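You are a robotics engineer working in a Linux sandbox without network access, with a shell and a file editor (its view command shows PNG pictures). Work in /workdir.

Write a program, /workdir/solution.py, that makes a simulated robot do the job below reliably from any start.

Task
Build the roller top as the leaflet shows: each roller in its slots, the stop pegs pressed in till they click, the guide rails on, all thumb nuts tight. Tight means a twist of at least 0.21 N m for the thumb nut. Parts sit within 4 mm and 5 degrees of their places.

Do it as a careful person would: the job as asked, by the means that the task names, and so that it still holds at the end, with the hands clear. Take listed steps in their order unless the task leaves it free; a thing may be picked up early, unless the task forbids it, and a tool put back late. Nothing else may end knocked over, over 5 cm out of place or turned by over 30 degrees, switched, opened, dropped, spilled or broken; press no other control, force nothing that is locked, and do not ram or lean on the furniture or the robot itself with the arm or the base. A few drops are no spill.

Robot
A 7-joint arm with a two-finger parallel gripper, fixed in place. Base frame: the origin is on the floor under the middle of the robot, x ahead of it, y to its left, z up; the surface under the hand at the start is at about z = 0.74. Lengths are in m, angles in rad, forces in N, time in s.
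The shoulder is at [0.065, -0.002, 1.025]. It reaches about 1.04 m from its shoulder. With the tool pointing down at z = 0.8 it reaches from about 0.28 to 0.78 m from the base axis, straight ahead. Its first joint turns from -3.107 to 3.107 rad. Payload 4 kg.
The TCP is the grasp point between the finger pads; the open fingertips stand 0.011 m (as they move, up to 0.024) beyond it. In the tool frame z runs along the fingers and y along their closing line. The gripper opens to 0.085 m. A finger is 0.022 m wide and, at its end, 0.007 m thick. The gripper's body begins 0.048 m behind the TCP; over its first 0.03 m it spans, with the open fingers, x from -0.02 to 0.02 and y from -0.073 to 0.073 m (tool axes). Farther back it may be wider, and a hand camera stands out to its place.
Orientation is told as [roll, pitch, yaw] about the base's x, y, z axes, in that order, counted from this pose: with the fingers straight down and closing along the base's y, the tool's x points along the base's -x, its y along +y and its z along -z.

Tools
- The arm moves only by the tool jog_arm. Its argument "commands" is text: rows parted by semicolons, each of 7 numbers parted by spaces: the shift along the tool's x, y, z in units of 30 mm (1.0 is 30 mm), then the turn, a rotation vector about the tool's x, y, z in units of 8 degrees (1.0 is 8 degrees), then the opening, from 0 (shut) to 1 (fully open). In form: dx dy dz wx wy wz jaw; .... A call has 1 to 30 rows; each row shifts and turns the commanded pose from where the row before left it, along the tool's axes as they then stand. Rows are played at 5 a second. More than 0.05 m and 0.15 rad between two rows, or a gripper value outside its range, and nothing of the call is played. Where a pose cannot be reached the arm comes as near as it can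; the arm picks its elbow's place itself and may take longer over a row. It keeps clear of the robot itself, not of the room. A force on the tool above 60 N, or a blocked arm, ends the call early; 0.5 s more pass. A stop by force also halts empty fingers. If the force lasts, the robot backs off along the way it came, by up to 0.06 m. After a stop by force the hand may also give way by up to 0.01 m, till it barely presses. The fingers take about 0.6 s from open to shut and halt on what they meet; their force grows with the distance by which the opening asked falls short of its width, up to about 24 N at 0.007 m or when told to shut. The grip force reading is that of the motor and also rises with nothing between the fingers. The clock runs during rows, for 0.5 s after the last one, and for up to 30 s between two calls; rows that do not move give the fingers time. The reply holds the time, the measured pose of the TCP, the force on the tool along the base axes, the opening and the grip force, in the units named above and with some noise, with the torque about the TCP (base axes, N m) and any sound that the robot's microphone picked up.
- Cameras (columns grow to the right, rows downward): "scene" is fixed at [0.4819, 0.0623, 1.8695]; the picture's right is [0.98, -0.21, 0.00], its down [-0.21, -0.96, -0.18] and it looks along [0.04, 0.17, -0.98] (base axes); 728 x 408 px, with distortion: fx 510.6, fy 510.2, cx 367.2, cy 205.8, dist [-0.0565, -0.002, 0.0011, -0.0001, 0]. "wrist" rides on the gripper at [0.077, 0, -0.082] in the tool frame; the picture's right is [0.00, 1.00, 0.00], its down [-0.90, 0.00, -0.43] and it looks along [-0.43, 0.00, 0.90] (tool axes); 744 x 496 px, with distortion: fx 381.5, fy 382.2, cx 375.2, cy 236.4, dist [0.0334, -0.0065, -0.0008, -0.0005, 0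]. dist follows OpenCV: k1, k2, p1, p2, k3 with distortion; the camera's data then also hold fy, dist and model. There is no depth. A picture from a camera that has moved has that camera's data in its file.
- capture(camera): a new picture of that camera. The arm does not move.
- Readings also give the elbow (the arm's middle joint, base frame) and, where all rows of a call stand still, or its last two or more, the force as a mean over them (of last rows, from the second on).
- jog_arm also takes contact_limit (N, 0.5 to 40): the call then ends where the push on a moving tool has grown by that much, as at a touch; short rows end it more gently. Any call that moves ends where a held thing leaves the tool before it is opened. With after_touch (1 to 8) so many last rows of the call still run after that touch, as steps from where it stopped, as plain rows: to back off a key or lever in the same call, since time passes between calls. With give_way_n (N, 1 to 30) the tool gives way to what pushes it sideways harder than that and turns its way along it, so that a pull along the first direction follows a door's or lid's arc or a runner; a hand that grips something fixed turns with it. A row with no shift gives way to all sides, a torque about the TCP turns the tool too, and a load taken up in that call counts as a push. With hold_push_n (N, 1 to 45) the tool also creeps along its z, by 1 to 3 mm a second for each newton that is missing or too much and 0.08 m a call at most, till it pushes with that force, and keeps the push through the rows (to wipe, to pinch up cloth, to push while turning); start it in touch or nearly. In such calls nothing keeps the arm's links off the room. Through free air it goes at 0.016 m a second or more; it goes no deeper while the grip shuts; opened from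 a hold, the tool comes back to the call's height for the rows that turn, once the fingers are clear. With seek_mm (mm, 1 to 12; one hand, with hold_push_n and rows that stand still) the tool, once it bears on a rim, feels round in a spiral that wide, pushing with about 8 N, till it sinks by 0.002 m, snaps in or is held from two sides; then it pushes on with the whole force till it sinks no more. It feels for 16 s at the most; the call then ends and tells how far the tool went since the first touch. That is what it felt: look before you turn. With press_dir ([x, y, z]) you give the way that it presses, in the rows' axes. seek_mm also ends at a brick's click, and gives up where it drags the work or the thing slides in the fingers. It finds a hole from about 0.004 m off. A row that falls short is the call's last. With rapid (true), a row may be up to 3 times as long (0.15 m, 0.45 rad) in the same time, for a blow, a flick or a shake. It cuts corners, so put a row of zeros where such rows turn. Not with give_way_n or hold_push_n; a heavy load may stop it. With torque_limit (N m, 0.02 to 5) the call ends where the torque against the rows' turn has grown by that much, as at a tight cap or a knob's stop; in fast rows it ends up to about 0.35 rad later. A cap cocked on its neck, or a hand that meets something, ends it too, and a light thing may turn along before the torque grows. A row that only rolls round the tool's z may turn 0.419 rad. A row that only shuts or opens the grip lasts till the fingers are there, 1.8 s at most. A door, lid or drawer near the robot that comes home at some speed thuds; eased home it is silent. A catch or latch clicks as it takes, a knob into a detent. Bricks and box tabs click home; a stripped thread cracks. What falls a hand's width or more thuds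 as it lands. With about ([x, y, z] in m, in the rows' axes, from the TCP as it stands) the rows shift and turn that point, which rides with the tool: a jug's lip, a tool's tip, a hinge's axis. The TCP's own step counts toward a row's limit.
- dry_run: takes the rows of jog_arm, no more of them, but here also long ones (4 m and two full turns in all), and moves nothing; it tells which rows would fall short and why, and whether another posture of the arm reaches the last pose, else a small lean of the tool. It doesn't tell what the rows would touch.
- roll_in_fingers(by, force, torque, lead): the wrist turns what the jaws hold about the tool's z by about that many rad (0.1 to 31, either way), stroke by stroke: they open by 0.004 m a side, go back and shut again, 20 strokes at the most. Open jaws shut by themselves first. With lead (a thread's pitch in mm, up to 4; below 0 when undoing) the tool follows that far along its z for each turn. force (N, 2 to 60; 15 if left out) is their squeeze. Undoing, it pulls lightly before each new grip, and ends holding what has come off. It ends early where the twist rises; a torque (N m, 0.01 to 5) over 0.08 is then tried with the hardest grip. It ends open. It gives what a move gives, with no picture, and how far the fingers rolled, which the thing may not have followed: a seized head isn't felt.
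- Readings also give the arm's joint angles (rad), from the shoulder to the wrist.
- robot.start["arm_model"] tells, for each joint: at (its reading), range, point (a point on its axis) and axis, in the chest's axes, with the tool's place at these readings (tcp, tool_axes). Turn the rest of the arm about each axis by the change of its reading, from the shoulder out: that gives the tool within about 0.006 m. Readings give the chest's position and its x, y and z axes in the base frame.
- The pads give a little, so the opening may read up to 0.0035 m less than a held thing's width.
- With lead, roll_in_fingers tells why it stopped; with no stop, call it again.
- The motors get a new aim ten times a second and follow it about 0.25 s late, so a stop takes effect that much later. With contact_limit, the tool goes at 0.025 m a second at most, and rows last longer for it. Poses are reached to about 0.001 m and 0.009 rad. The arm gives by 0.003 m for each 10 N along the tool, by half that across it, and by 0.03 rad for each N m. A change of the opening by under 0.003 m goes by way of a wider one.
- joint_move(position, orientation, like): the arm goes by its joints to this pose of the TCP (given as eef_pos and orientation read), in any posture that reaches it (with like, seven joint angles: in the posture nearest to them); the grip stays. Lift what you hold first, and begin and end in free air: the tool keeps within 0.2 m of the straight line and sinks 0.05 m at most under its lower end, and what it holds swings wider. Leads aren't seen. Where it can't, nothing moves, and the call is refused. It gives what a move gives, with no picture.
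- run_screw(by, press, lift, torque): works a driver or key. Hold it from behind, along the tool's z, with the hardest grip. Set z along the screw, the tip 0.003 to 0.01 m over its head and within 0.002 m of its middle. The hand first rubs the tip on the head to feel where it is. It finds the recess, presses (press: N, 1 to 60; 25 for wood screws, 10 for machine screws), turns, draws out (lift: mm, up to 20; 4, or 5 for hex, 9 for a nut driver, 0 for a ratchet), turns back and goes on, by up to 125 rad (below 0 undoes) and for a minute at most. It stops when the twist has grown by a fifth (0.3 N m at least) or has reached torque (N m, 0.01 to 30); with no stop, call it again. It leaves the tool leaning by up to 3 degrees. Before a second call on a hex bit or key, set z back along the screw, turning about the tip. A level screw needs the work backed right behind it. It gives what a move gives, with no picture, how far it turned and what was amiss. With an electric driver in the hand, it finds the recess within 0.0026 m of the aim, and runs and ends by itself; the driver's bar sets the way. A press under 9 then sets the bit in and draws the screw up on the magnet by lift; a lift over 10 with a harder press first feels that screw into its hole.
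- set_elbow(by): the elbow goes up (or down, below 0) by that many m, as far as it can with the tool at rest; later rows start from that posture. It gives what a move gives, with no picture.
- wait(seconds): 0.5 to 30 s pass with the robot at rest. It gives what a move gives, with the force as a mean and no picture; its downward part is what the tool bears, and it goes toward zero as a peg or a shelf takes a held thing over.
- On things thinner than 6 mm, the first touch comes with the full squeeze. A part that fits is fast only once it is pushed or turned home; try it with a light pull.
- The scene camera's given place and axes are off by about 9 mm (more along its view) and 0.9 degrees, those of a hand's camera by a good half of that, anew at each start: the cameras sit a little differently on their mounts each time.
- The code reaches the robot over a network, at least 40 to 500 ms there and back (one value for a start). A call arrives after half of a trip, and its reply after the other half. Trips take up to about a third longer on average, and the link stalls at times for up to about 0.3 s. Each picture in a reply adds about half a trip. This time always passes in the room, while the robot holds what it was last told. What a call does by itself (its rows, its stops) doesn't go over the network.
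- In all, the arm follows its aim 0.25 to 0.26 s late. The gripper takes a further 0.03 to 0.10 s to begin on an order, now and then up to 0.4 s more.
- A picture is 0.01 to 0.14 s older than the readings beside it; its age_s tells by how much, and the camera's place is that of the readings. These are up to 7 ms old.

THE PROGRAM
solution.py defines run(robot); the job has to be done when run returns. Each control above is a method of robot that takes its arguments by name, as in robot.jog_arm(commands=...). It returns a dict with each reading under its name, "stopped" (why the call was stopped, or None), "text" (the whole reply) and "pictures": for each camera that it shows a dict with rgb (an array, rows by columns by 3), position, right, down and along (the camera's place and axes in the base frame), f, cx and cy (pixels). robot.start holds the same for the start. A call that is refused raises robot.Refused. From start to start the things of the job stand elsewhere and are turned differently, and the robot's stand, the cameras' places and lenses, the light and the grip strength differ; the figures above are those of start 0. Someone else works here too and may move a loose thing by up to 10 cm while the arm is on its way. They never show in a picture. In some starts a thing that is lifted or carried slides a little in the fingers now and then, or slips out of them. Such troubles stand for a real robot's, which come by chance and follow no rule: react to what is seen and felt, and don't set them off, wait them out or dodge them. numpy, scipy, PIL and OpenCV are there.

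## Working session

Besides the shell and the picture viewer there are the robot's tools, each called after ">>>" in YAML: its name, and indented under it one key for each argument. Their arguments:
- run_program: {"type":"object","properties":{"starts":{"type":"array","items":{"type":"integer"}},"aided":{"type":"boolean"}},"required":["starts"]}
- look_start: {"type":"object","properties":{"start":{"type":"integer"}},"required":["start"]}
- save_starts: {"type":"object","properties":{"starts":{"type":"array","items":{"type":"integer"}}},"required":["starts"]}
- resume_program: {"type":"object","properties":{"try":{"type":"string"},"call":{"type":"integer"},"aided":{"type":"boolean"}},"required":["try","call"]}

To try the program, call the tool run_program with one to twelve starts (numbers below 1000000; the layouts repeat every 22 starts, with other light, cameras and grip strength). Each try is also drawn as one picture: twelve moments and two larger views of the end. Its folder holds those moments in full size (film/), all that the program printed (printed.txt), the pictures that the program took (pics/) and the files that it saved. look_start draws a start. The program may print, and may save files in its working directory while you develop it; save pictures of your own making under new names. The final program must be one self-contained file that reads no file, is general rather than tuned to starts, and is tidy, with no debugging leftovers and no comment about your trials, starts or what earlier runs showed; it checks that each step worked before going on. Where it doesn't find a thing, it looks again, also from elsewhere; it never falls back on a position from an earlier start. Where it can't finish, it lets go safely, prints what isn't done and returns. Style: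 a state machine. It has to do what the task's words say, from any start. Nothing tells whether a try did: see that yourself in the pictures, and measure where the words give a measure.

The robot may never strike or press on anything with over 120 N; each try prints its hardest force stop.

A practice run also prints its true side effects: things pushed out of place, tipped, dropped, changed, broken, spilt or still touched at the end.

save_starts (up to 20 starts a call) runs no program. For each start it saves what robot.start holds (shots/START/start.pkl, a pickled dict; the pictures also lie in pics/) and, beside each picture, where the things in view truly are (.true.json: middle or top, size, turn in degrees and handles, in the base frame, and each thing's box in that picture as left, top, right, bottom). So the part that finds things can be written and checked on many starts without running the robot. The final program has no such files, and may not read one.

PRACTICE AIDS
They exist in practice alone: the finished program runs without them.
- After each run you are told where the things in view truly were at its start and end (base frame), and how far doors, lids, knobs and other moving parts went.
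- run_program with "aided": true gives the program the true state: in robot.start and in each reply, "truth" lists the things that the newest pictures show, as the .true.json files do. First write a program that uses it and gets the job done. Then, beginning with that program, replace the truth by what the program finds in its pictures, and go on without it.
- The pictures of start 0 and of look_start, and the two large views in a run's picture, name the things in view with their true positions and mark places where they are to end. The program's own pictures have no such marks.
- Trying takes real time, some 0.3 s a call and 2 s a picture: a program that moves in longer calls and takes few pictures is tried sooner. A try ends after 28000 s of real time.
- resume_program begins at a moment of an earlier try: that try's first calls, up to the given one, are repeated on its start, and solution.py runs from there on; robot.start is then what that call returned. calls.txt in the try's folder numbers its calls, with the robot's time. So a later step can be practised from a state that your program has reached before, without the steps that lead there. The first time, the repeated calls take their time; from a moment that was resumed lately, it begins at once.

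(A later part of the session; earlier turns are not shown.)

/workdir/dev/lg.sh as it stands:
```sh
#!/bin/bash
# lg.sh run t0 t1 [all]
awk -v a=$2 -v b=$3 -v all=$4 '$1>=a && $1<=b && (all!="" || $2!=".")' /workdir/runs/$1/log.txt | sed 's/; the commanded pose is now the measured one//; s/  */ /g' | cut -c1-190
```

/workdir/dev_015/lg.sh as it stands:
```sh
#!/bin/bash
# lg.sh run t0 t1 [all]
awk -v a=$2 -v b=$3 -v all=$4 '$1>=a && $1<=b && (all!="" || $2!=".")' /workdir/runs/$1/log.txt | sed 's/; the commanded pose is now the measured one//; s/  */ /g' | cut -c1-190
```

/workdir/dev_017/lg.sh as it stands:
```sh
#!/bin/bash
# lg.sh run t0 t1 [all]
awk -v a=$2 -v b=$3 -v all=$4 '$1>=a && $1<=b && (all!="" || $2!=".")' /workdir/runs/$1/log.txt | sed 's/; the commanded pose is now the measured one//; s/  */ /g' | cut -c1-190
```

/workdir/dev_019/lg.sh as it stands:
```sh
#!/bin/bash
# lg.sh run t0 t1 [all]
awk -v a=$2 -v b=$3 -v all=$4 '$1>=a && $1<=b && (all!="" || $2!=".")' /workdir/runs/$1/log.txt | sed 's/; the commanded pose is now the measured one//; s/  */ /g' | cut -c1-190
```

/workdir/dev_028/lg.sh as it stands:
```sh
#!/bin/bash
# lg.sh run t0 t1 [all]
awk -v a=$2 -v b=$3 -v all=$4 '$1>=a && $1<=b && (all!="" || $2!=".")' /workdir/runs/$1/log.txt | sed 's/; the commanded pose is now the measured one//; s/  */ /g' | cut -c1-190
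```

```bash
cd /workdir && dev/lg.sh 033_start336 310 460 all | cut -c1-200 | head -120
```

```text
 311.0 . [0.6874 0.195 0.8348] e [-0.6 -0.7 -0.5 -6.60 4.40 -0.2] F [-0.5 -0.3 -0.8] T [0 -0.05 -0.02] o 0.0345 0 
 311.0 == INSPECT None
 313.6 . [0.6399 0.2531 0.9172] e [-0.3 0.5 0.9 -0.5 0.9 -1.60] F [-0.2 0.1 -0.1] T [0.01 0.03 0.01] o 0.0853 0.1 
 313.6 picture 41
 316.8 . [0.4996 0.3645 0.9169] e [0.8 0.5 0.6 -1.60 2.60 -1.60] F [0.2 0 0.1] T [0.01 -0.02 -0.02] o 0.0853 0.1 
 316.8 picture 42
 316.8 frame (0.9214 0.9209 0.9203) 1665 [-0.4257 0.0936 -0 0 0 1.98]
 316.8 seat the left hole 1.00 84 [-0.0542 0.0647 -0.9228 1.96 2.50 -0]
 316.8 seat the right hole 1.00 74 [0.0666 0.0985 -0.8847 2.14 2.72 -0]
 316.8 == CHOOSE None
 316.8 DROPPED (pretend)
 316.8 job guide rail the left wall 1.12 [-0.0031 0.4615 0.7667 -0.7829 0 0] 0.034 [0.5062 0.6965 0.8027 -1.17 -0 0] [-0.056 0 0.0207]
 316.8 == PICK (guide rail the left wall)
 322.7 . [0.5206 -0.0015 0.8485] e [-0.9 -0.1 1.80 -4.90 0.7 -1.60] F [-0 0 -0.4] T [0.02 0 -0.03] o 0.0345 0 
 322.7 picture 43
 322.7 part 0.8519 138 [-0.8142 -0.2089 0 0 0 -1.70] (true-est [0.9 -1.00 2.00] -45.00 0)
 324.8 . [0.5206 -0.0018 0.7984] e [-0 -0.1 -0.3 4.20 1.40 0.1] F [0.3 0.4 -0.4] T [0 0.01 -0.03] o 0.0345 0.3 
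 324.8 picture 44
 324.8 part 0.8273 91 [0.5208 -0.6173 -0 0 -0 -0.1411] (true-est [0.4 -0.4 2.00] -45.00 0)
 326.2 . [0.5207 -0.0017 0.7985] e [-0.4 0.6 -0.2 4.20 1.40 0.3] F [0.8 -0.6 0] T [0 0.02 0.02] o 0.0345 0 
 328.3 . {'contact_limit': 6} [0.5206 -0.0025 0.7659] e [-0.5 -0.2 -0.8 3.20 1.10 0.2] F [0.3 0.5 0.6] T [0 0 -0.01] o 0.0345 0.1 
 329.6 . [0.5206 -0.0024 0.7662] e [-0.5 -0.1 -0.5 3.20 1.10 0.2] F [0.3 -0.1 0.3] T [-0.04 -0.07 -0.04] o 0.0159 36.40 
 331.9 . {'contact_limit': 8} [0.5207 -0.0021 0.8016] e [-0.4 0.2 -0.1 1.80 -0.4 0.2] F [-0.8 0.5 0.1] T [-0.03 -0.02 -0.01] o 0.0159 36.80 
 331.9 == ALIGN (guide rail the left wall)
 336.4 . [0.6465 0.3093 0.8448] e [-0.1 -0.1 -1.10 3.80 -1.70 1.60] F [-0.2 0.3 -0.8] T [-0.03 -0.03 0.03] o 0.0159 36.40 
 336.4 picture 45
 336.4 held True 0.875 56 [-0.3518 -0.0346 -0.1653 0.0019 6.42 2.43] (true-est [0.6 0.1 1.90] -38.00 0)
 336.4 held False 0.8594 55 [-0.3812 -0.0194 -0.4358 -0.0398 5.82 2.32] (true-est [0.7 0 1.60] -38.00 0)
 336.4 frame (0.7173 0.72 0.72) 269 [-0.2557 -0.2883 -0 0 0 -0.5966]
 336.4 == PLACE (guide rail the left wall)
 338.1 . [0.6686 0.337 0.8445] e [-0.6 -0.3 -0.9 -1.20 1.70 0.8] F [-0.2 -0.4 -1.60] T [-0.05 -0.02 0.01] o 0.0159 36.40 
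 339.0 . {'contact_limit': 8} [0.6691 0.337 0.8402] e [-0.1 -0.3 -1.20 0.7 0 0.6] F [-0.2 0.4 -0.6] T [-0.04 -0.07 0.02] o 0.0159 36.60 
 340.1 . [0.6688 0.3381 0.8319] e [-0.4 0.8 -0.5 1.30 -1.60 -0.2] F [-0.4 -0.3 -1.70] T [-0.05 -0.05 -0.04] o 0.0159 37.00 
 343.6 . {'contact_limit': 3.5} [0.669 0.3376 0.8001] e [-0.1 0.1 6.80 -0.9 -3.50 -0.2] F [-0.4 1.20 -0.1] T [-0.1 -0.13 -0.01] o 0.0159 36.20 stopped in row 14: the force on the tool change
 343.6 gap True -1.29
 344.6 . [0.669 0.3377 0.8005] e [0 0.1 0.4 -1.60 1.20 0] F [0 0.6 0.6] T [-0.01 0.04 -0.02] o 0.03 0 
 345.9 . [0.6687 0.3374 0.835] e [-0.4 0 -0.1 -1.60 1.20 0] F [-0.2 0.9 -0.5] T [0 0.03 0] o 0.03 0.1 
 345.9 == CHOOSE None
 345.9 DROPPED (pretend)
 345.9 job guide rail the table 4.89 [0.4653 0.4533 0.7743 -1.20 0 0] 0.034 [0.1076 0.5291 0.7703 -0.4867 -0 0.95] [0 0 0.0277]
 345.9 == PICK (guide rail the table)
 349.8 . [0.4651 0.2029 0.8556] e [0 -0.5 1.30 2.80 0.1 3.90] F [-0.3 0 -0.1] T [0 0 -0.01] o 0.0342 0 
 349.8 picture 46
 349.8 part 0.9091 120 [-0.9824 -0.745 -0 0 -0 -2.63] (true-est [0.9 -0.6 1.40] -42.00 0)
 351.9 . [0.4646 0.2024 0.8067] e [0.5 -0.2 0.4 1.20 4.30 -2.50] F [-0.3 0.1 -0.6] T [0.06 0 0.01] o 0.0342 0.1 
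 351.9 picture 47
 351.9 part 0.8534 99 [-0.6091 0.2272 -0 0 0 0.047] (true-est [1.50 -0.9 1.40] -42.00 0)
 353.3 . [0.4639 0.2028 0.807] e [0.4 -0.1 0.7 2.70 3.00 -0.6] F [-0.2 -0.3 0.4] T [0.01 -0.01 -0.01] o 0.0342 0 
 355.4 . {'contact_limit': 6} [0.4636 0.2025 0.7741] e [0.1 -0.4 -0.2 0.5 3.60 -2.40] F [0.1 -1.20 -0.4] T [0.02 0.01 -0.01] o 0.0342 0.1 
 356.7 . [0.4637 0.2025 0.7745] e [0.2 -0.4 0.2 0.5 3.60 -2.40] F [0.4 0.2 0] T [-0.01 0 -0.05] o 0.0163 37.10 
 359.0 . {'contact_limit': 8} [0.463 0.2032 0.8097] e [-0.5 0.3 0.4 0.5 3.60 -2.40] F [0.4 -0.2 -2.40] T [0.02 0.01 0.02] o 0.0163 37.00 
 359.0 == SET_DOWN (guide rail the table)
 364.9 . [0.5863 0.0576 0.8013] e [0.3 0.8 1.00 -4.50 5.00 2.50] F [0.3 0.3 -1.30] T [-0.03 -0.03 0.03] o 0.0163 36.50 
 368.5 . {'contact_limit': 3} [0.586 0.0565 0.7667] e [-0.1 -0.5 8.20 -3.40 3.80 1.90] F [-0.4 0.4 -0.1] T [0 -0.03 0.02] o 0.0163 37.00 stopped in row 15: the force on the tool changed by a
 368.5 set down [-0.035 -0.3132 -3.57 -4.47 5.00 2.54]
 370.3 . [0.5864 0.0579 0.7698] e [-0.3 -0.4 0.5 1.50 -1.70 -0] F [0.1 0.2 1.00] T [-0.03 -0.01 0.03] o 0.024 0.1 
 371.6 . [0.5754 0.0314 0.7896] e [-0.9 -0.4 -0.4 1.10 -1.30 -2.00] F [-0.1 0.4 0.2] T [-0.02 -0.05 -0.01] o 0.024 0.1 
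 371.6 == SEARCH None
 371.6 elbow (0.3286 -0.2474 1.24) (-0.728 1.04 -0.438 1.76 -0.923 0.733 0.906)
 371.6 -> (0.3483 -0.2033 1.26) (-0.599 0.998 -0.234 1.76 -1.09 0.869 1.02)
 378.7 . [0.6033 0.0463 0.9541] e [-0.9 0.4 1.10 -0.3 -2.20 -0.2] F [0 -0 0.1] T [0.01 -0.03 0.03] o 0.0851 0.2 
 378.7 picture 48
 382.9 . [0.6269 0.0824 0.9534] e [0.3 0.3 0.4 0 0 -6.20] F [-0.2 0.1 -0.2] T [-0.01 0.01 -0.02] o 0.0851 0.1 
 382.9 picture 49
 387.1 . [0.5939 0.1107 0.9531] e [-1.00 0.4 0.1 -0.1 -5.00 0.3] F [0.1 0.1 0] T [0.01 0 0.02] o 0.0851 0.1 
 387.1 picture 50
 387.1 frame (0.7418 0.7418 0.7418) 862 [1.06 0.0564 -0 0 -0 -2.91]
 387.1 stray? guide rail 0.9554 [0.59 0.0703 0.75] 162.50 [0.5926 0.0694 0.7458] 1 1
 387.1 stray [0.1613 -0.1857 0.0058] 1 1 (true-est [-0.6 0.6 2.20] -22.00 90)
 387.1 == CHOOSE None
 387.1 job guide rail the table 4.46 [0.1295 0.5371 0.7735 -0.5093 -0.0005 -0] 0.034 [0.1068 0.5291 0.7703 -0.4867 -0 0.95] [-0 -0 0.0277]
 387.1 == PICK (guide rail the table)
 395.1 . [0.5921 0.069 0.8541] e [-0.6 -0.3 0.6 -4.60 -0.9 -0.7] F [-0.1 0.3 -0.1] T [0.03 -0.01 0.04] o 0.0343 0 
 395.1 picture 51
 395.1 part 0.8788 116 [-1.50 0.1011 0.0008 -0.0004 0.0001 -0.8065] (true-est [0.9 0.5 2.20] -22.00 90)
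 397.1 . [0.5909 0.0697 0.8064] e [-0.2 0.3 0.9 -3.90 1.00 0.1] F [0.2 0.2 -0.2] T [-0.01 0.01 0.02] o 0.0343 0.1 
 397.1 picture 52
 397.1 part 0.8609 99 [0.0458 0.1144 -0 0 -0 0.0196] (true-est [0.8 0.4 2.20] -22.00 90)
 399.6 . {'contact_limit': 6} [0.5904 0.0698 0.7732] e [-0.8 0.2 -0.3 -2.90 0.7 0.1] F [0.2 0 -0.1] T [0 -0.01 -0.02] o 0.0343 0.1 
 400.6 . [0.5905 0.0699 0.7736] e [-0.7 0.3 0.1 -2.90 0.7 0.1] F [-0.2 0.2 0.2] T [-0.01 0 0.03] o 0.0162 36.50 
 402.9 . {'contact_limit': 8} [0.5908 0.0695 0.8096] e [-0.4 -0.1 1.10 -1.80 -1.90 0.1] F [0.1 0.4 -1.10] T [0.03 0.02 0] o 0.0162 37.40 
 402.9 == SET_DOWN (guide rail the table)
 407.2 . [0.5859 0.0569 0.8003] e [-0.2 0.5 0 -1.90 0.7 1.40] F [0.2 -0.1 -1.40] T [-0.04 0 0.01] o 0.0162 37.50 
 410.8 . {'contact_limit': 3} [0.5861 0.0564 0.7669] e [0.1 -0.1 8.60 -1.20 -1.70 1.00] F [-0.5 0.1 -0.2] T [-0.04 -0.09 -0.02] o 0.0162 36.90 stopped in row 14: the force on the tool change
 410.8 set down [0.0185 0.0185 -3.37 -1.67 -1.49 1.35]
 412.1 . [0.5864 0.0577 0.77] e [-0.4 -0.5 0.5 -0.9 0.4 -0] F [0.2 0.3 0.1] T [-0.03 -0.02 -0.03] o 0.0241 0.1 
 413.4 . [0.5754 0.031 0.7899] e [-0.7 -0.6 -0.2 -1.60 0.6 -2.00] F [-0.3 0.7 -0.2] T [-0.01 -0.01 -0.02] o 0.0241 0 
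 413.4 == SEARCH None
 419.1 . [0.6051 0.045 0.9529] e [-0.2 -0.3 -0.1 -0 -3.10 -1.80] F [-0.2 -0.1 0.1] T [-0.03 -0.01 0.01] o 0.0854 0.1 
 419.1 picture 53
 423.3 . [0.6277 0.0805 0.9533] e [-0.1 -1.00 0.3 3.70 2.50 -0.5] F [-0.1 0.1 -0] T [0 -0.01 0.02] o 0.0854 0.1 
 423.3 picture 54
 427.5 . [0.5958 0.1095 0.9524] e [-0.2 -0.3 -0.6 0.9 -2.00 -1.10] F [-0 -0.1 0.2] T [0.02 0.02 -0.02] o 0.0854 0 
 427.5 picture 55
 427.5 frame (0.7874 0.7874 0.7891) 911 [-0.0888 -0.0375 -0 0 -0 1.34]
 427.5 stray? guide rail 0.9559 [0.6001 0.0848 0.75] 106.50 [0.5993 0.0859 0.7463] 1 1
 427.5 stray [0.1561 -0.1687 0.0063] 1 1 (true-est [-0.3 0.1 1.70] -22.00 90)
 427.5 == CHOOSE None
 427.5 job guide rail the table 4.48 [0.1579 0.5461 0.774 -0.5379 0.0006 0.0006] 0.034 [0.1068 0.5291 0.7703 -0.4867 -0 0.95] [-0 0 0.0277]
 427.5 == PICK (guide rail the table)
 435.6 . [0.5995 0.0859 0.8539] e [0.3 0.1 -0.1 5.00 0.7 -0.6] F [0.2 0 -0] T [-0.02 -0.01 -0.02] o 0.0337 0 
 435.6 picture 56
 435.6 part 0.8788 116 [-0.577 -0.237 -0.0005 0.001 0.0005 -1.35] (true-est [0.3 0.4 1.70] -22.00 90)
 437.6 . [0.599 0.0855 0.806] e [0.3 -0.1 -0 5.40 1.70 0.8] F [0.1 0.2 -0.4] T [0.01 -0.01 -0.02] o 0.0337 0.1 
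 437.6 picture 57
 437.6 part 0.8621 100 [-0.0828 -0.2067 -0.0001 -0.0001 -0.0001 0.1496] (true-est [0.3 0.6 1.70] -22.00 90)
 440.1 . {'contact_limit': 6} [0.5991 0.0849 0.7733] e [0.5 -0.5 -0.7 3.70 0.3 0.6] F [0.3 -0.4 0.7] T [-0.02 0 0] o 0.0337 0 
 441.2 . [0.5991 0.085 0.7736] e [0.5 -0.4 -0.4 3.70 0.3 0.6] F [0.1 -0 0.1] T [-0.04 -0.09 -0.03] o 0.016 37.00 
 443.5 . {'contact_limit': 8} [0.5985 0.0855 0.8092] e [-0.1 0.1 0.2 3.70 0.3 2.60] F [-0.1 0.1 -0.7] T [0.03 0.01 -0.01] o 0.016 36.40 
 443.5 == SET_DOWN (guide rail the table)
 447.8 . [0.586 0.0563 0.8005] e [-0.1 -0.1 0.2 -0.2 2.20 1.30] F [0.2 0.1 -0.8] T [-0.02 0 0] o 0.016 36.70 
 451.4 . {'contact_limit': 3} [0.5859 0.0556 0.7661] e [-0.2 -0.8 7.80 -0.1 1.70 1.00] F [0.2 -0.1 0.4] T [-0.01 -0.01 0.03] o 0.016 37.30 stopped in row 15: the force on the tool changed by
 451.4 set down [-0.1802 -0.7934 -4.17 -0.1885 2.23 1.33]
 452.7 . [0.5867 0.0582 0.7695] e [0.1 0.8 0.8 -0.7 -1.90 0] F [0.6 0.5 1.60] T [0.01 -0.01 -0.01] o 0.0237 0.1 
 454.0 . [0.5762 0.0308 0.7901] e [0.1 -0.3 0.8 -1.50 -1.00 -2.00] F [-0.5 -0.1 0.7] T [0.01 0.01 0] o 0.0237 0.1 
 454.0 == SEARCH None
 459.7 . [0.603 0.0448 0.952] e [-0.6 0 -1.00 -2.90 -0.9 1.50] F [-0 0.2 0.3] T [0.01 -0.01 0] o 0.085 0.1 
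 459.7 picture 58
```

```bash
cd /workdir && cat dev/p4_plan.py
```

```text
# ---------------------------------------------------------------------------------- planning

RAIL_GRIP_OFFSET = 0.056    # brings a hole of the held rail into the picture
RAIL_TIPPING = 0.95         # a rail that is let go at this roll comes down on its next face


@dataclass(eq=False)
class Seat:
    name: str
    kind: Kind
    local: np.ndarray           # where its part belongs, on the frame
    toll: float = 0.0           # what a plan pays for choosing it
    filled: bool = False
    fast: bool = False
    checked: bool = False
    screwed: float = 0.0        # how far its nut has been turned

    def holds(self, local):
        """Tells whether a part at that pose on the frame is in this seat. A nut may be anywhere on its thread."""
        off = inverse(self.local) @ local
        axis = off[:3, 0] - X * np.sign(off[0, 0]) if self.kind.long else off[:3, 2] - Z
        return np.linalg.norm(off[:2, 3]) < 0.004 and off[2, 3] < (NUT.home if self.kind is NUT else 0.004) and \
            np.linalg.norm(axis) < (0.004 / self.kind.half[0] if self.kind.long else 0.3)


def make_seats():
    seats = [Seat(f"slot {k + 1}", BRAKE if k in BRAKE_SLOTS else PLAIN,
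                  pose((x, 0, ROLLER_Z), turn(Z * np.pi / 2))) for k, x in enumerate(SLOT_X)]
    for side, s in (("left", 1), ("right", -1)):
        seats.append(Seat(f"the {side} hole", PEG, pose((HOLE_X, s * HOLE_Y, PEG_SEAT_Z))))
        seats.append(Seat(f"the {side} wall", RAIL, pose((0, s * STUD_Y, WALL_TOP + RAIL_R))))
        seats += [Seat(f"the {end} {side} stud", NUT, pose((x, s * STUD_Y, WALL_TOP + 2 * RAIL_R + NUT_HALF)))
                  for end, x in (("front", STUD_X), ("rear", -STUD_X))]
    return seats


def rests(part, frame, solids):
    """Free places on the table, as seats, where a part lies a quarter turn nearer its proper way up, or as it did."""
    kind, spots = part.kind, []
    yaws = np.pi / 2 + HEADINGS[:12 if kind.long else 1:2]
    for offset, radius, yaw in itertools.product(np.linspace(-1.3, 1.3, 27), (0.42, 0.48, 0.54, 0.6), yaws):
        azimuth = azimuth_of(frame[:3, 3]) + offset
        spot = pose(around(azimuth, radius, TABLE_Z), turn(Z * (azimuth + yaw)))
        footprint = carry(spot, np.linspace(-X, X, 15) * kind.half[0])
        room = min(solid.distance(footprint).min() for solid in solids)
        spots.append((ramp(room, 0.1, 0.03) + 10 * ramp(room, 0.03, 0) + 0.3 * apart(spot, part.place), spot))
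    chosen, seats = [], []
    for toll, spot in sorted(spots, key=lambda spot: spot[0]):
        if len(chosen) == 5 or any(apart(spot, other) < 0.08 for other in chosen):
            continue
        chosen.append(spot)
        for turns, sign in itertools.product(range(1 + (part.quarters > 0)), (-1, 1)):
            axes = turn(sign * (X * RAIL_TIPPING * turns if kind.long else Y * np.pi / 2 * (part.quarters - turns)))
            local = inverse(frame) @ spot @ pose(Z * (np.abs(axes[2]) @ kind.half + 0.003), axes)
            seats.append(Seat("the table", kind, local, toll + 5 * (turns == 0 and part.quarters > 0)))
    return seats


def strain(tool):
    """How awkward it is for the arm to work at this pose and a little above it."""
    stretch, lean, bend, aside = posture(tool)
    tilt = np.arccos(np.clip(-tool[2, 2], -1, 1))
    if tilt > MOST_TILT or stretch < NEAREST:
        return np.inf
    highest, _, most_bend, _ = posture(shifted(tool, 0.035 * Z))
    twist, bend = abs(polar(tool)[3]), bend + 0.8 * aside
    if max(stretch, highest) > REACH or most_bend > MOST_BEND:
        return np.inf
    if twist > MOST_TWIST - 0.8 * aside * (tilt > STEEP) or bend < -0.3:
        return np.inf
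    return 0.05 * twist + 0.6 * ramp(twist, 2.1, MOST_TWIST) + ramp(bend, 0.45, 0.0) + 5 * ramp(bend, 0.0, -0.3) + \
        ramp(lean, 0.35, 0.1) + 0.2 * ramp(highest, REACH - 0.015, REACH) + 2 * ramp(tilt, STEEP, MOST_TILT)


def crowding(tool, opening, solids):
    """How near the hand comes to things and to the table. The fingertips count twice."""
    local = hand_points(round(opening, 3))
    points, tips = carry(tool, local), local[:, 2] > TIP - 0.006
    if points[:, 2].min() < TABLE_Z + 0.0005:
        return np.inf
    gaps = np.array([solid.distance(points) for solid in solids] + [np.ones(len(points))])
    gaps = np.r_[gaps.min(1), gaps[:, tips].min(1), points[local[:, 2] < -0.04, 2].min() - TABLE_Z - 0.005]
    return (ramp(gaps, 0.010, 0.0) ** 2 + 600 * np.maximum(0.001 - gaps, 0)).sum()


def droop(axes, opening):
    """How far the lowest corner of a fingertip hangs under the middle between the tips."""
    return PAD_HALF * abs(axes[2, 0]) + (opening / 2 + 0.0075) * abs(axes[2, 1])


def lowered(point, axes, floor):
    """The pose with the tool's axis through the point and the middle between the fingertips at floor."""
    return pose(point + ((floor - point[2]) / axes[2, 2] - TIP) * axes[:, 2], axes)


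def grasps(part):
    """Yields the ways to take hold of a part: (cost, pose of the tool, opening on the way down)."""
    kind, level, low = part.kind, part.level, part.kind.low
    middle = carry(inverse(level) @ part.place, Z * {PEG: 0.011, NUT: 0.0015}.get(kind, 0))
    sides, offsets, rooms = (0, np.pi), {0: 0}, (0.018, 0.010, 0.006)[:2 + part.stray]
    rolls = (-0.12, 0, 0.12) if kind is RAIL and part.stray else [0]
    lifts, per_pitch = (0, 0.004, 0.008) if part.stray else [0], 3
    if kind in ROLLERS:
        pitches, rolls, per_pitch = (-0.2, 0, 0.15, 0.3, 0.45, 0.6, 0.75), np.linspace(-0.24, 0.24, 7), 1.5
        offsets = {0: 0, -0.018: 0.4, -0.034: 1.2, **({0.025: 1.0} if part.stray else {})}
    elif kind is RAIL and part.quarters:
        pitches, offsets, lifts, low = [0], {0: 0, -0.035: 0.5, 0.035: 0.5, -0.07: 1.5, 0.07: 1.5}, [0], -0.004
    elif kind is RAIL:
        pitches, rooms, lifts = (0, 0.1, 0.2, 0.3), (0.018, 0.010, 0.006), (0, 0.004)
        offsets = {RAIL_GRIP_OFFSET: 0, 0.07: 0.8, 0.03: 0.8, 0: 1.0, **({0.1: 2.5} if part.stray else {})}
    elif part.quarters:
        pitches, per_pitch, sides = np.linspace(-0.75, 1.05, 13), 0, sides if part.quarters == 1 else HEADINGS[::2]
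        offsets, lifts = {0: 0, -0.005: 0.3, 0.005: 0.3, -0.01: 0.6, 0.01: 0.6}, (0, 0.003)
        low = kind.half[0 if part.quarters == 1 else 2] - 0.0015
    else:
        pitches, sides = (-0.2, 0, 0.1, 0.2, 0.3, 0.4, 0.5, 0.6), HEADINGS
    for side, pitch, roll in itertools.product(sides, pitches, rolls):
        axes, ahead = tool_axes(side, pitch, roll), turn(Z * side) @ X
        for along, room, lift in itertools.product(offsets, rooms, lifts):
            opening = kind.width + room
            tool = lowered(middle + along * ahead, axes, lift - low + droop(axes, opening))
            across, _, deep = carry(inverse(tool), middle)
            if kind.long:
                holds = lift + (opening / 2 + 0.0075) * abs(roll) < (0.005 if kind is RAIL else 0.011)
            else:
                holds = abs(across) < PAD_HALF - 0.003 and deep < TIP + (0.001 if part.quarters else 0.003)
            if holds:
                cost = per_pitch * abs(pitch) + 14 * abs(roll) + offsets[along] + 40 * (0.018 - room) + 200 * lift
                yield cost + 2 * ramp(deep, TIP - 0.006, TIP) * (part.quarters > 0), level @ tool, opening


def drawing(part, solids):
    """How to draw a part sideways into more room: the pose with the shut fingers on its top, and the shift."""
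    middle, aside = part.place[:3, 3], part.place[:3, 1]
    spine = carry(part.place, np.linspace(-X, X, 5) * 0.04 * part.kind.long) + 0.004 * Z
    way = max((aside, -aside), key=lambda way: np.min([s.distance(spine + 0.02 * way) for s in solids], 0).mean())
    top, heading = middle[2] + part.kind.width / 2, np.arctan2(way[1], way[0])
    options = []
    for quarter, pitch, roll, ahead in itertools.product(range(4), (0, 0.2, 0.4), (-0.2, 0, 0.2), (-0.002, 0.004)):
        axes = tool_axes(heading + quarter * np.pi / 2, pitch, roll)
        tool = lowered(np.r_[middle[:2], top] + ahead * way, axes, top + droop(axes, 0))
        options.append((strain(tool) + crowding(tool, 0, solids) + quarter % 2 + 8 * (pitch + abs(roll)), tool))
    cost, tool = min(options, key=lambda option: option[0])
    log('drawing', cost, polar(tool), way)  #D
    if cost > 12:
        raise Trouble(f"the {part.kind.name} is out of the fingers' reach")
    return tool, 0.024 * way


def in_hand(tool, part):
    """The part's pose in the tool frame, once the closing pads have squared it up."""
    held = inverse(tool) @ part.place
    if part.kind.long:
        x = unit(held[:3, 0] * (1, 0, 1))
        x *= np.sign(x[0])
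    else:
        x = np.cross(-Y, unit(held[:3, 2] * (1, 0, 1)))
    return pose(held[:3, 3] * (1, 0, 1), np.c_[x, -Y, np.cross(x, -Y)])


def placings(kind, held, target, solids):
    """The poses of the tool that bring the held part onto the target, as (cost, pose)."""
    found = []
    for angle in (0, np.pi) if kind.long or abs(target[2, 2]) < 0.5 else HEADINGS:
        tool = turned(target, Z * angle, target[:3, 3]) @ inverse(held)
        cost = strain(shifted(tool, Z * max(kind.entry - 0.02, 0)))
        if cost < np.inf:
            found.append((cost + 0.3 * crowding(tool, kind.width + 0.003, solids), tool))
    return found


def nearest_placing(kind, options, tool):
    """The best of the placings, given that the part has to be swung there from the tool's pose."""
    twist = polar(tool)[3]
    weight = 0.5 if kind is RAIL else 0.1
    return min(((cost + weight * abs(polar(goal)[3] - twist), goal) for cost, goal in options),
               key=lambda option: option[0], default=(np.inf, None))


@dataclass
class Job:
    """One part on its way to one seat."""
    part: Part
    seat: Seat
    grasp: np.ndarray = None    # the tool's pose as it takes the part
    opening: float = 0.0
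    held: np.ndarray = None     # the part's pose in the tool frame
    goal: np.ndarray = None     # the tool's pose with the part in the seat
    cost: float = 0.0
    misses: int = 0
    lifted: bool = False

    def aim_at(self, target):
        """Sets the goal so that the part, as it is held, comes onto the target."""
        angle = yaw_of(inverse(target) @ self.goal @ self.held)
        if self.part.kind.long:
            angle = np.pi * round(angle / np.pi)
        self.goal = target @ pose(axes=turn(Z * angle)) @ inverse(self.held)


def plan(part, seats, frame, near_part, near_seat, shunned):
    """The best grasp of a part and seat for it, far seats first, or None if the arm can reach none."""
    ways = sorted(((cost + strain(tool), tool, opening) for cost, tool, opening in grasps(part)), key=lambda w: w[0])
    best, known = None, {}
    for cost, tool, opening in ways:
        bound = best.cost if best else 20.0
        if cost >= bound:
            break
        cost += crowding(tool, opening, near_part)
        cost += 3 * sum(np.linalg.norm(between(tool, other) * (1, 1, 1, 0.05, 0.05, 0.05)) < 0.012 for other in shunned)
        held = in_hand(tool, part)
        for seat in seats:
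            if cost + seat.toll >= bound:
                continue
            key = (seat, (np.round(held * 500) + 0.0).tobytes())
            if key not in known:
                known[key] = placings(part.kind, held, frame @ seat.local, near_seat)
            more, goal = nearest_placing(part.kind, known[key], tool)
            more += seat.toll + FARTHEST - radius_of(carry(frame, seat.local[:3, 3]))
            if cost + more < bound:
                best = Job(part, seat, tool, opening, held, goal, cost + more)
                bound = best.cost
    return best
```

```bash
cd /workdir && for r in 033_start336 033_start337 033_start339; do echo == $r; grep -n "stray \|DROPPED\|job guide\|set down\|gap " runs/$r/log.txt | awk '$2>300 || $1>0' | cut -c1-190 | tail -24; done
```

```text
== 033_start336
71:  71.4 gap True 0.04173
97:  97.7 gap True -0.4982
131: 132.2 gap True -1.11
158: 158.7 gap True 0.537
185: 185.8 gap True -0.8956
212: 212.3 gap True -0.2776
239: 238.9 gap True -0.6665
277: 271.6 gap True 7.74
307: 302.2 gap True 8.64
323: 316.8 DROPPED (pretend)
324: 316.8 job guide rail the left wall 1.12 [-0.0031 0.4615 0.7667 -0.7829 0 0] 0.034 [0.5062 0.6965 0.8027 -1.17 -0 0] [-0.056 0 0.0207]
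347: 343.6 gap True -1.29
351: 345.9 DROPPED (pretend)
352: 345.9 job guide rail the table 4.89 [0.4653 0.4533 0.7743 -1.20 0 0] 0.034 [0.1076 0.5291 0.7703 -0.4867 -0 0.95] [0 0 0.0277]
367: 368.5 set down [-0.035 -0.3132 -3.57 -4.47 5.00 2.54]
381: 387.1 stray [0.1613 -0.1857 0.0058] 1 1 (true-est [-0.6 0.6 2.20] -22.00 90)
383: 387.1 job guide rail the table 4.46 [0.1295 0.5371 0.7735 -0.5093 -0.0005 -0] 0.034 [0.1068 0.5291 0.7703 -0.4867 -0 0.95] [-0 -0 0.0277]
397: 410.8 set down [0.0185 0.0185 -3.37 -1.67 -1.49 1.35]
409: 427.5 stray [0.1561 -0.1687 0.0063] 1 1 (true-est [-0.3 0.1 1.70] -22.00 90)
411: 427.5 job guide rail the table 4.48 [0.1579 0.5461 0.774 -0.5379 0.0006 0.0006] 0.034 [0.1068 0.5291 0.7703 -0.4867 -0 0.95] [-0 0 0.0277]
425: 451.4 set down [-0.1802 -0.7934 -4.17 -0.1885 2.23 1.33]
437: 468.1 stray [0.1594 -0.1879 0.0061] 0 1 (true-est [1.20 -0.7 1.90] -22.00 180)
439: 468.1 job guide rail the right wall 1.35 [0.0821 0.5838 0.7667 -0.4618 -0.0021 -0] 0.034 [0.4056 0.5659 0.8027 -1.07 -0 0] [-0.056 -0 0.0207]
461: 494.4 gap True 4.23
== 033_start337
175: 103.9 gap True 0.7268
202: 129.6 gap True 0.5587
238: 164.2 gap True 1.39
267: 191.9 gap True 2.94
295: 218.2 gap True 0.5843
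322: 244.9 gap True 0.7437
349: 270.6 gap True 0.7943
387: 303.5 gap True 13.82
420: 340.6 gap True 12.71
436: 355.2 DROPPED (pretend)
437: 355.2 job guide rail the left wall 1.39 [0.3807 0.3321 0.7713 -1.22 0 -0] 0.034 [0.5186 0.5885 0.8027 -1.33 -0 0] [-0.056 0 0.0207]
460: 378.3 gap True 6.91
468: 384.9 DROPPED (pretend)
469: 384.9 job guide rail the table 5.19 [0.4584 0.3725 0.778 -1.24 -0 -0] 0.034 [-0.0674 0.6202 0.7703 -0.4639 -0 0.95] [-0.035 0 0.0277]
483: 405.4 set down [0.8557 -1.36 -1.77 0.1536 2.23 -2.35]
495: 421.1 stray [0.3326 -0.0696 0.0095] 1 1 (true-est [1.00 -0.8 -1.50] -30.00 90)
497: 421.1 job guide rail the table 4.65 [-0.0375 0.6287 0.7774 -0.4843 0.0035 0.0005] 0.034 [-0.0663 0.6202 0.7703 -0.4639 -0 0.95] [-0.035 -0 0.0277]
511: 443.6 set down [0.1124 -0.9062 -2.17 -3.45 2.02 2.60]
523: 459.4 stray [0.3332 -0.0731 0.0092] 0 1 (true-est [0.9 0.3 -1.20] -30.00 180)
525: 459.4 job guide rail the right wall 1.55 [-0.0579 0.6457 0.77 -0.4662 0.0018 0.0004] 0.034 [0.4421 0.4485 0.8027 -1.25 -0 0] [-0.056 0 0.0207]
547: 484.1 gap True 9.14
== 033_start339
136:  95.4 gap True 0.8039
164: 121.0 gap True 0.07852
198: 153.7 gap True 0.6869
226: 179.7 gap True 0.3656
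253: 205.2 gap True 0.1275
281: 232.1 gap True -0.0811
308: 257.1 gap True 3.36
349: 290.7 gap True 10.37
379: 319.6 gap True 8.67
395: 333.4 DROPPED (pretend)
396: 333.4 job guide rail the left wall 1.13 [0.2595 0.4444 0.7698 -0.9741 -0 0] 0.034 [0.5987 0.7003 0.8027 -1.34 -0 0] [-0.056 -0 0.0207]
419: 356.7 gap True 14.99
427: 366.1 DROPPED (pretend)
428: 366.1 job guide rail the table 5.00 [0.7151 0.4623 0.7768 -1.62 0 -0] 0.034 [0.2222 0.5291 0.7703 -0.4867 -0 0.95] [-0 0 0.0277]
443: 387.8 set down [-0.6813 1.18 -2.27 -2.45 -1.41 2.87]
455: 403.6 stray [0.187 -0.1601 0.0093] 1 1 (true-est [0.4 -0.8 -1.30] -15.00 90)
457: 403.6 job guide rail the table 4.29 [0.2549 0.5348 0.777 -0.5135 0.0015 -0] 0.034 [0.2231 0.5291 0.7703 -0.4867 -0 0.95] [-0 0 0.0277]
481: 431.0 stray [0.1818 -0.1469 0.009] 1 1 (true-est [1.10 0.1 -1.00] -13.00 90)
483: 431.0 job guide rail the table 4.29 [0.2757 0.5434 0.7767 -0.4984 0.0006 -0] 0.034 [0.2227 0.5291 0.7703 -0.4867 -0 0.95] [0 0 0.0277]
498: 454.4 set down [-1.93 0.7619 -2.47 0.4428 -2.19 -0.5432]
510: 470.1 stray [0.1887 -0.1603 0.0092] 0 1 (true-est [0.5 -0.5 -1.20] -15.00 180)
512: 470.1 job guide rail the right wall 1.78 [0.2048 0.5849 0.7698 -0.4671 -0.001 0.0006] 0.026 [0.5399 0.5602 0.8027 -1.29 -0 0] [-0.056 0 0.0207]
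538: 498.3 gap True 14.34
```

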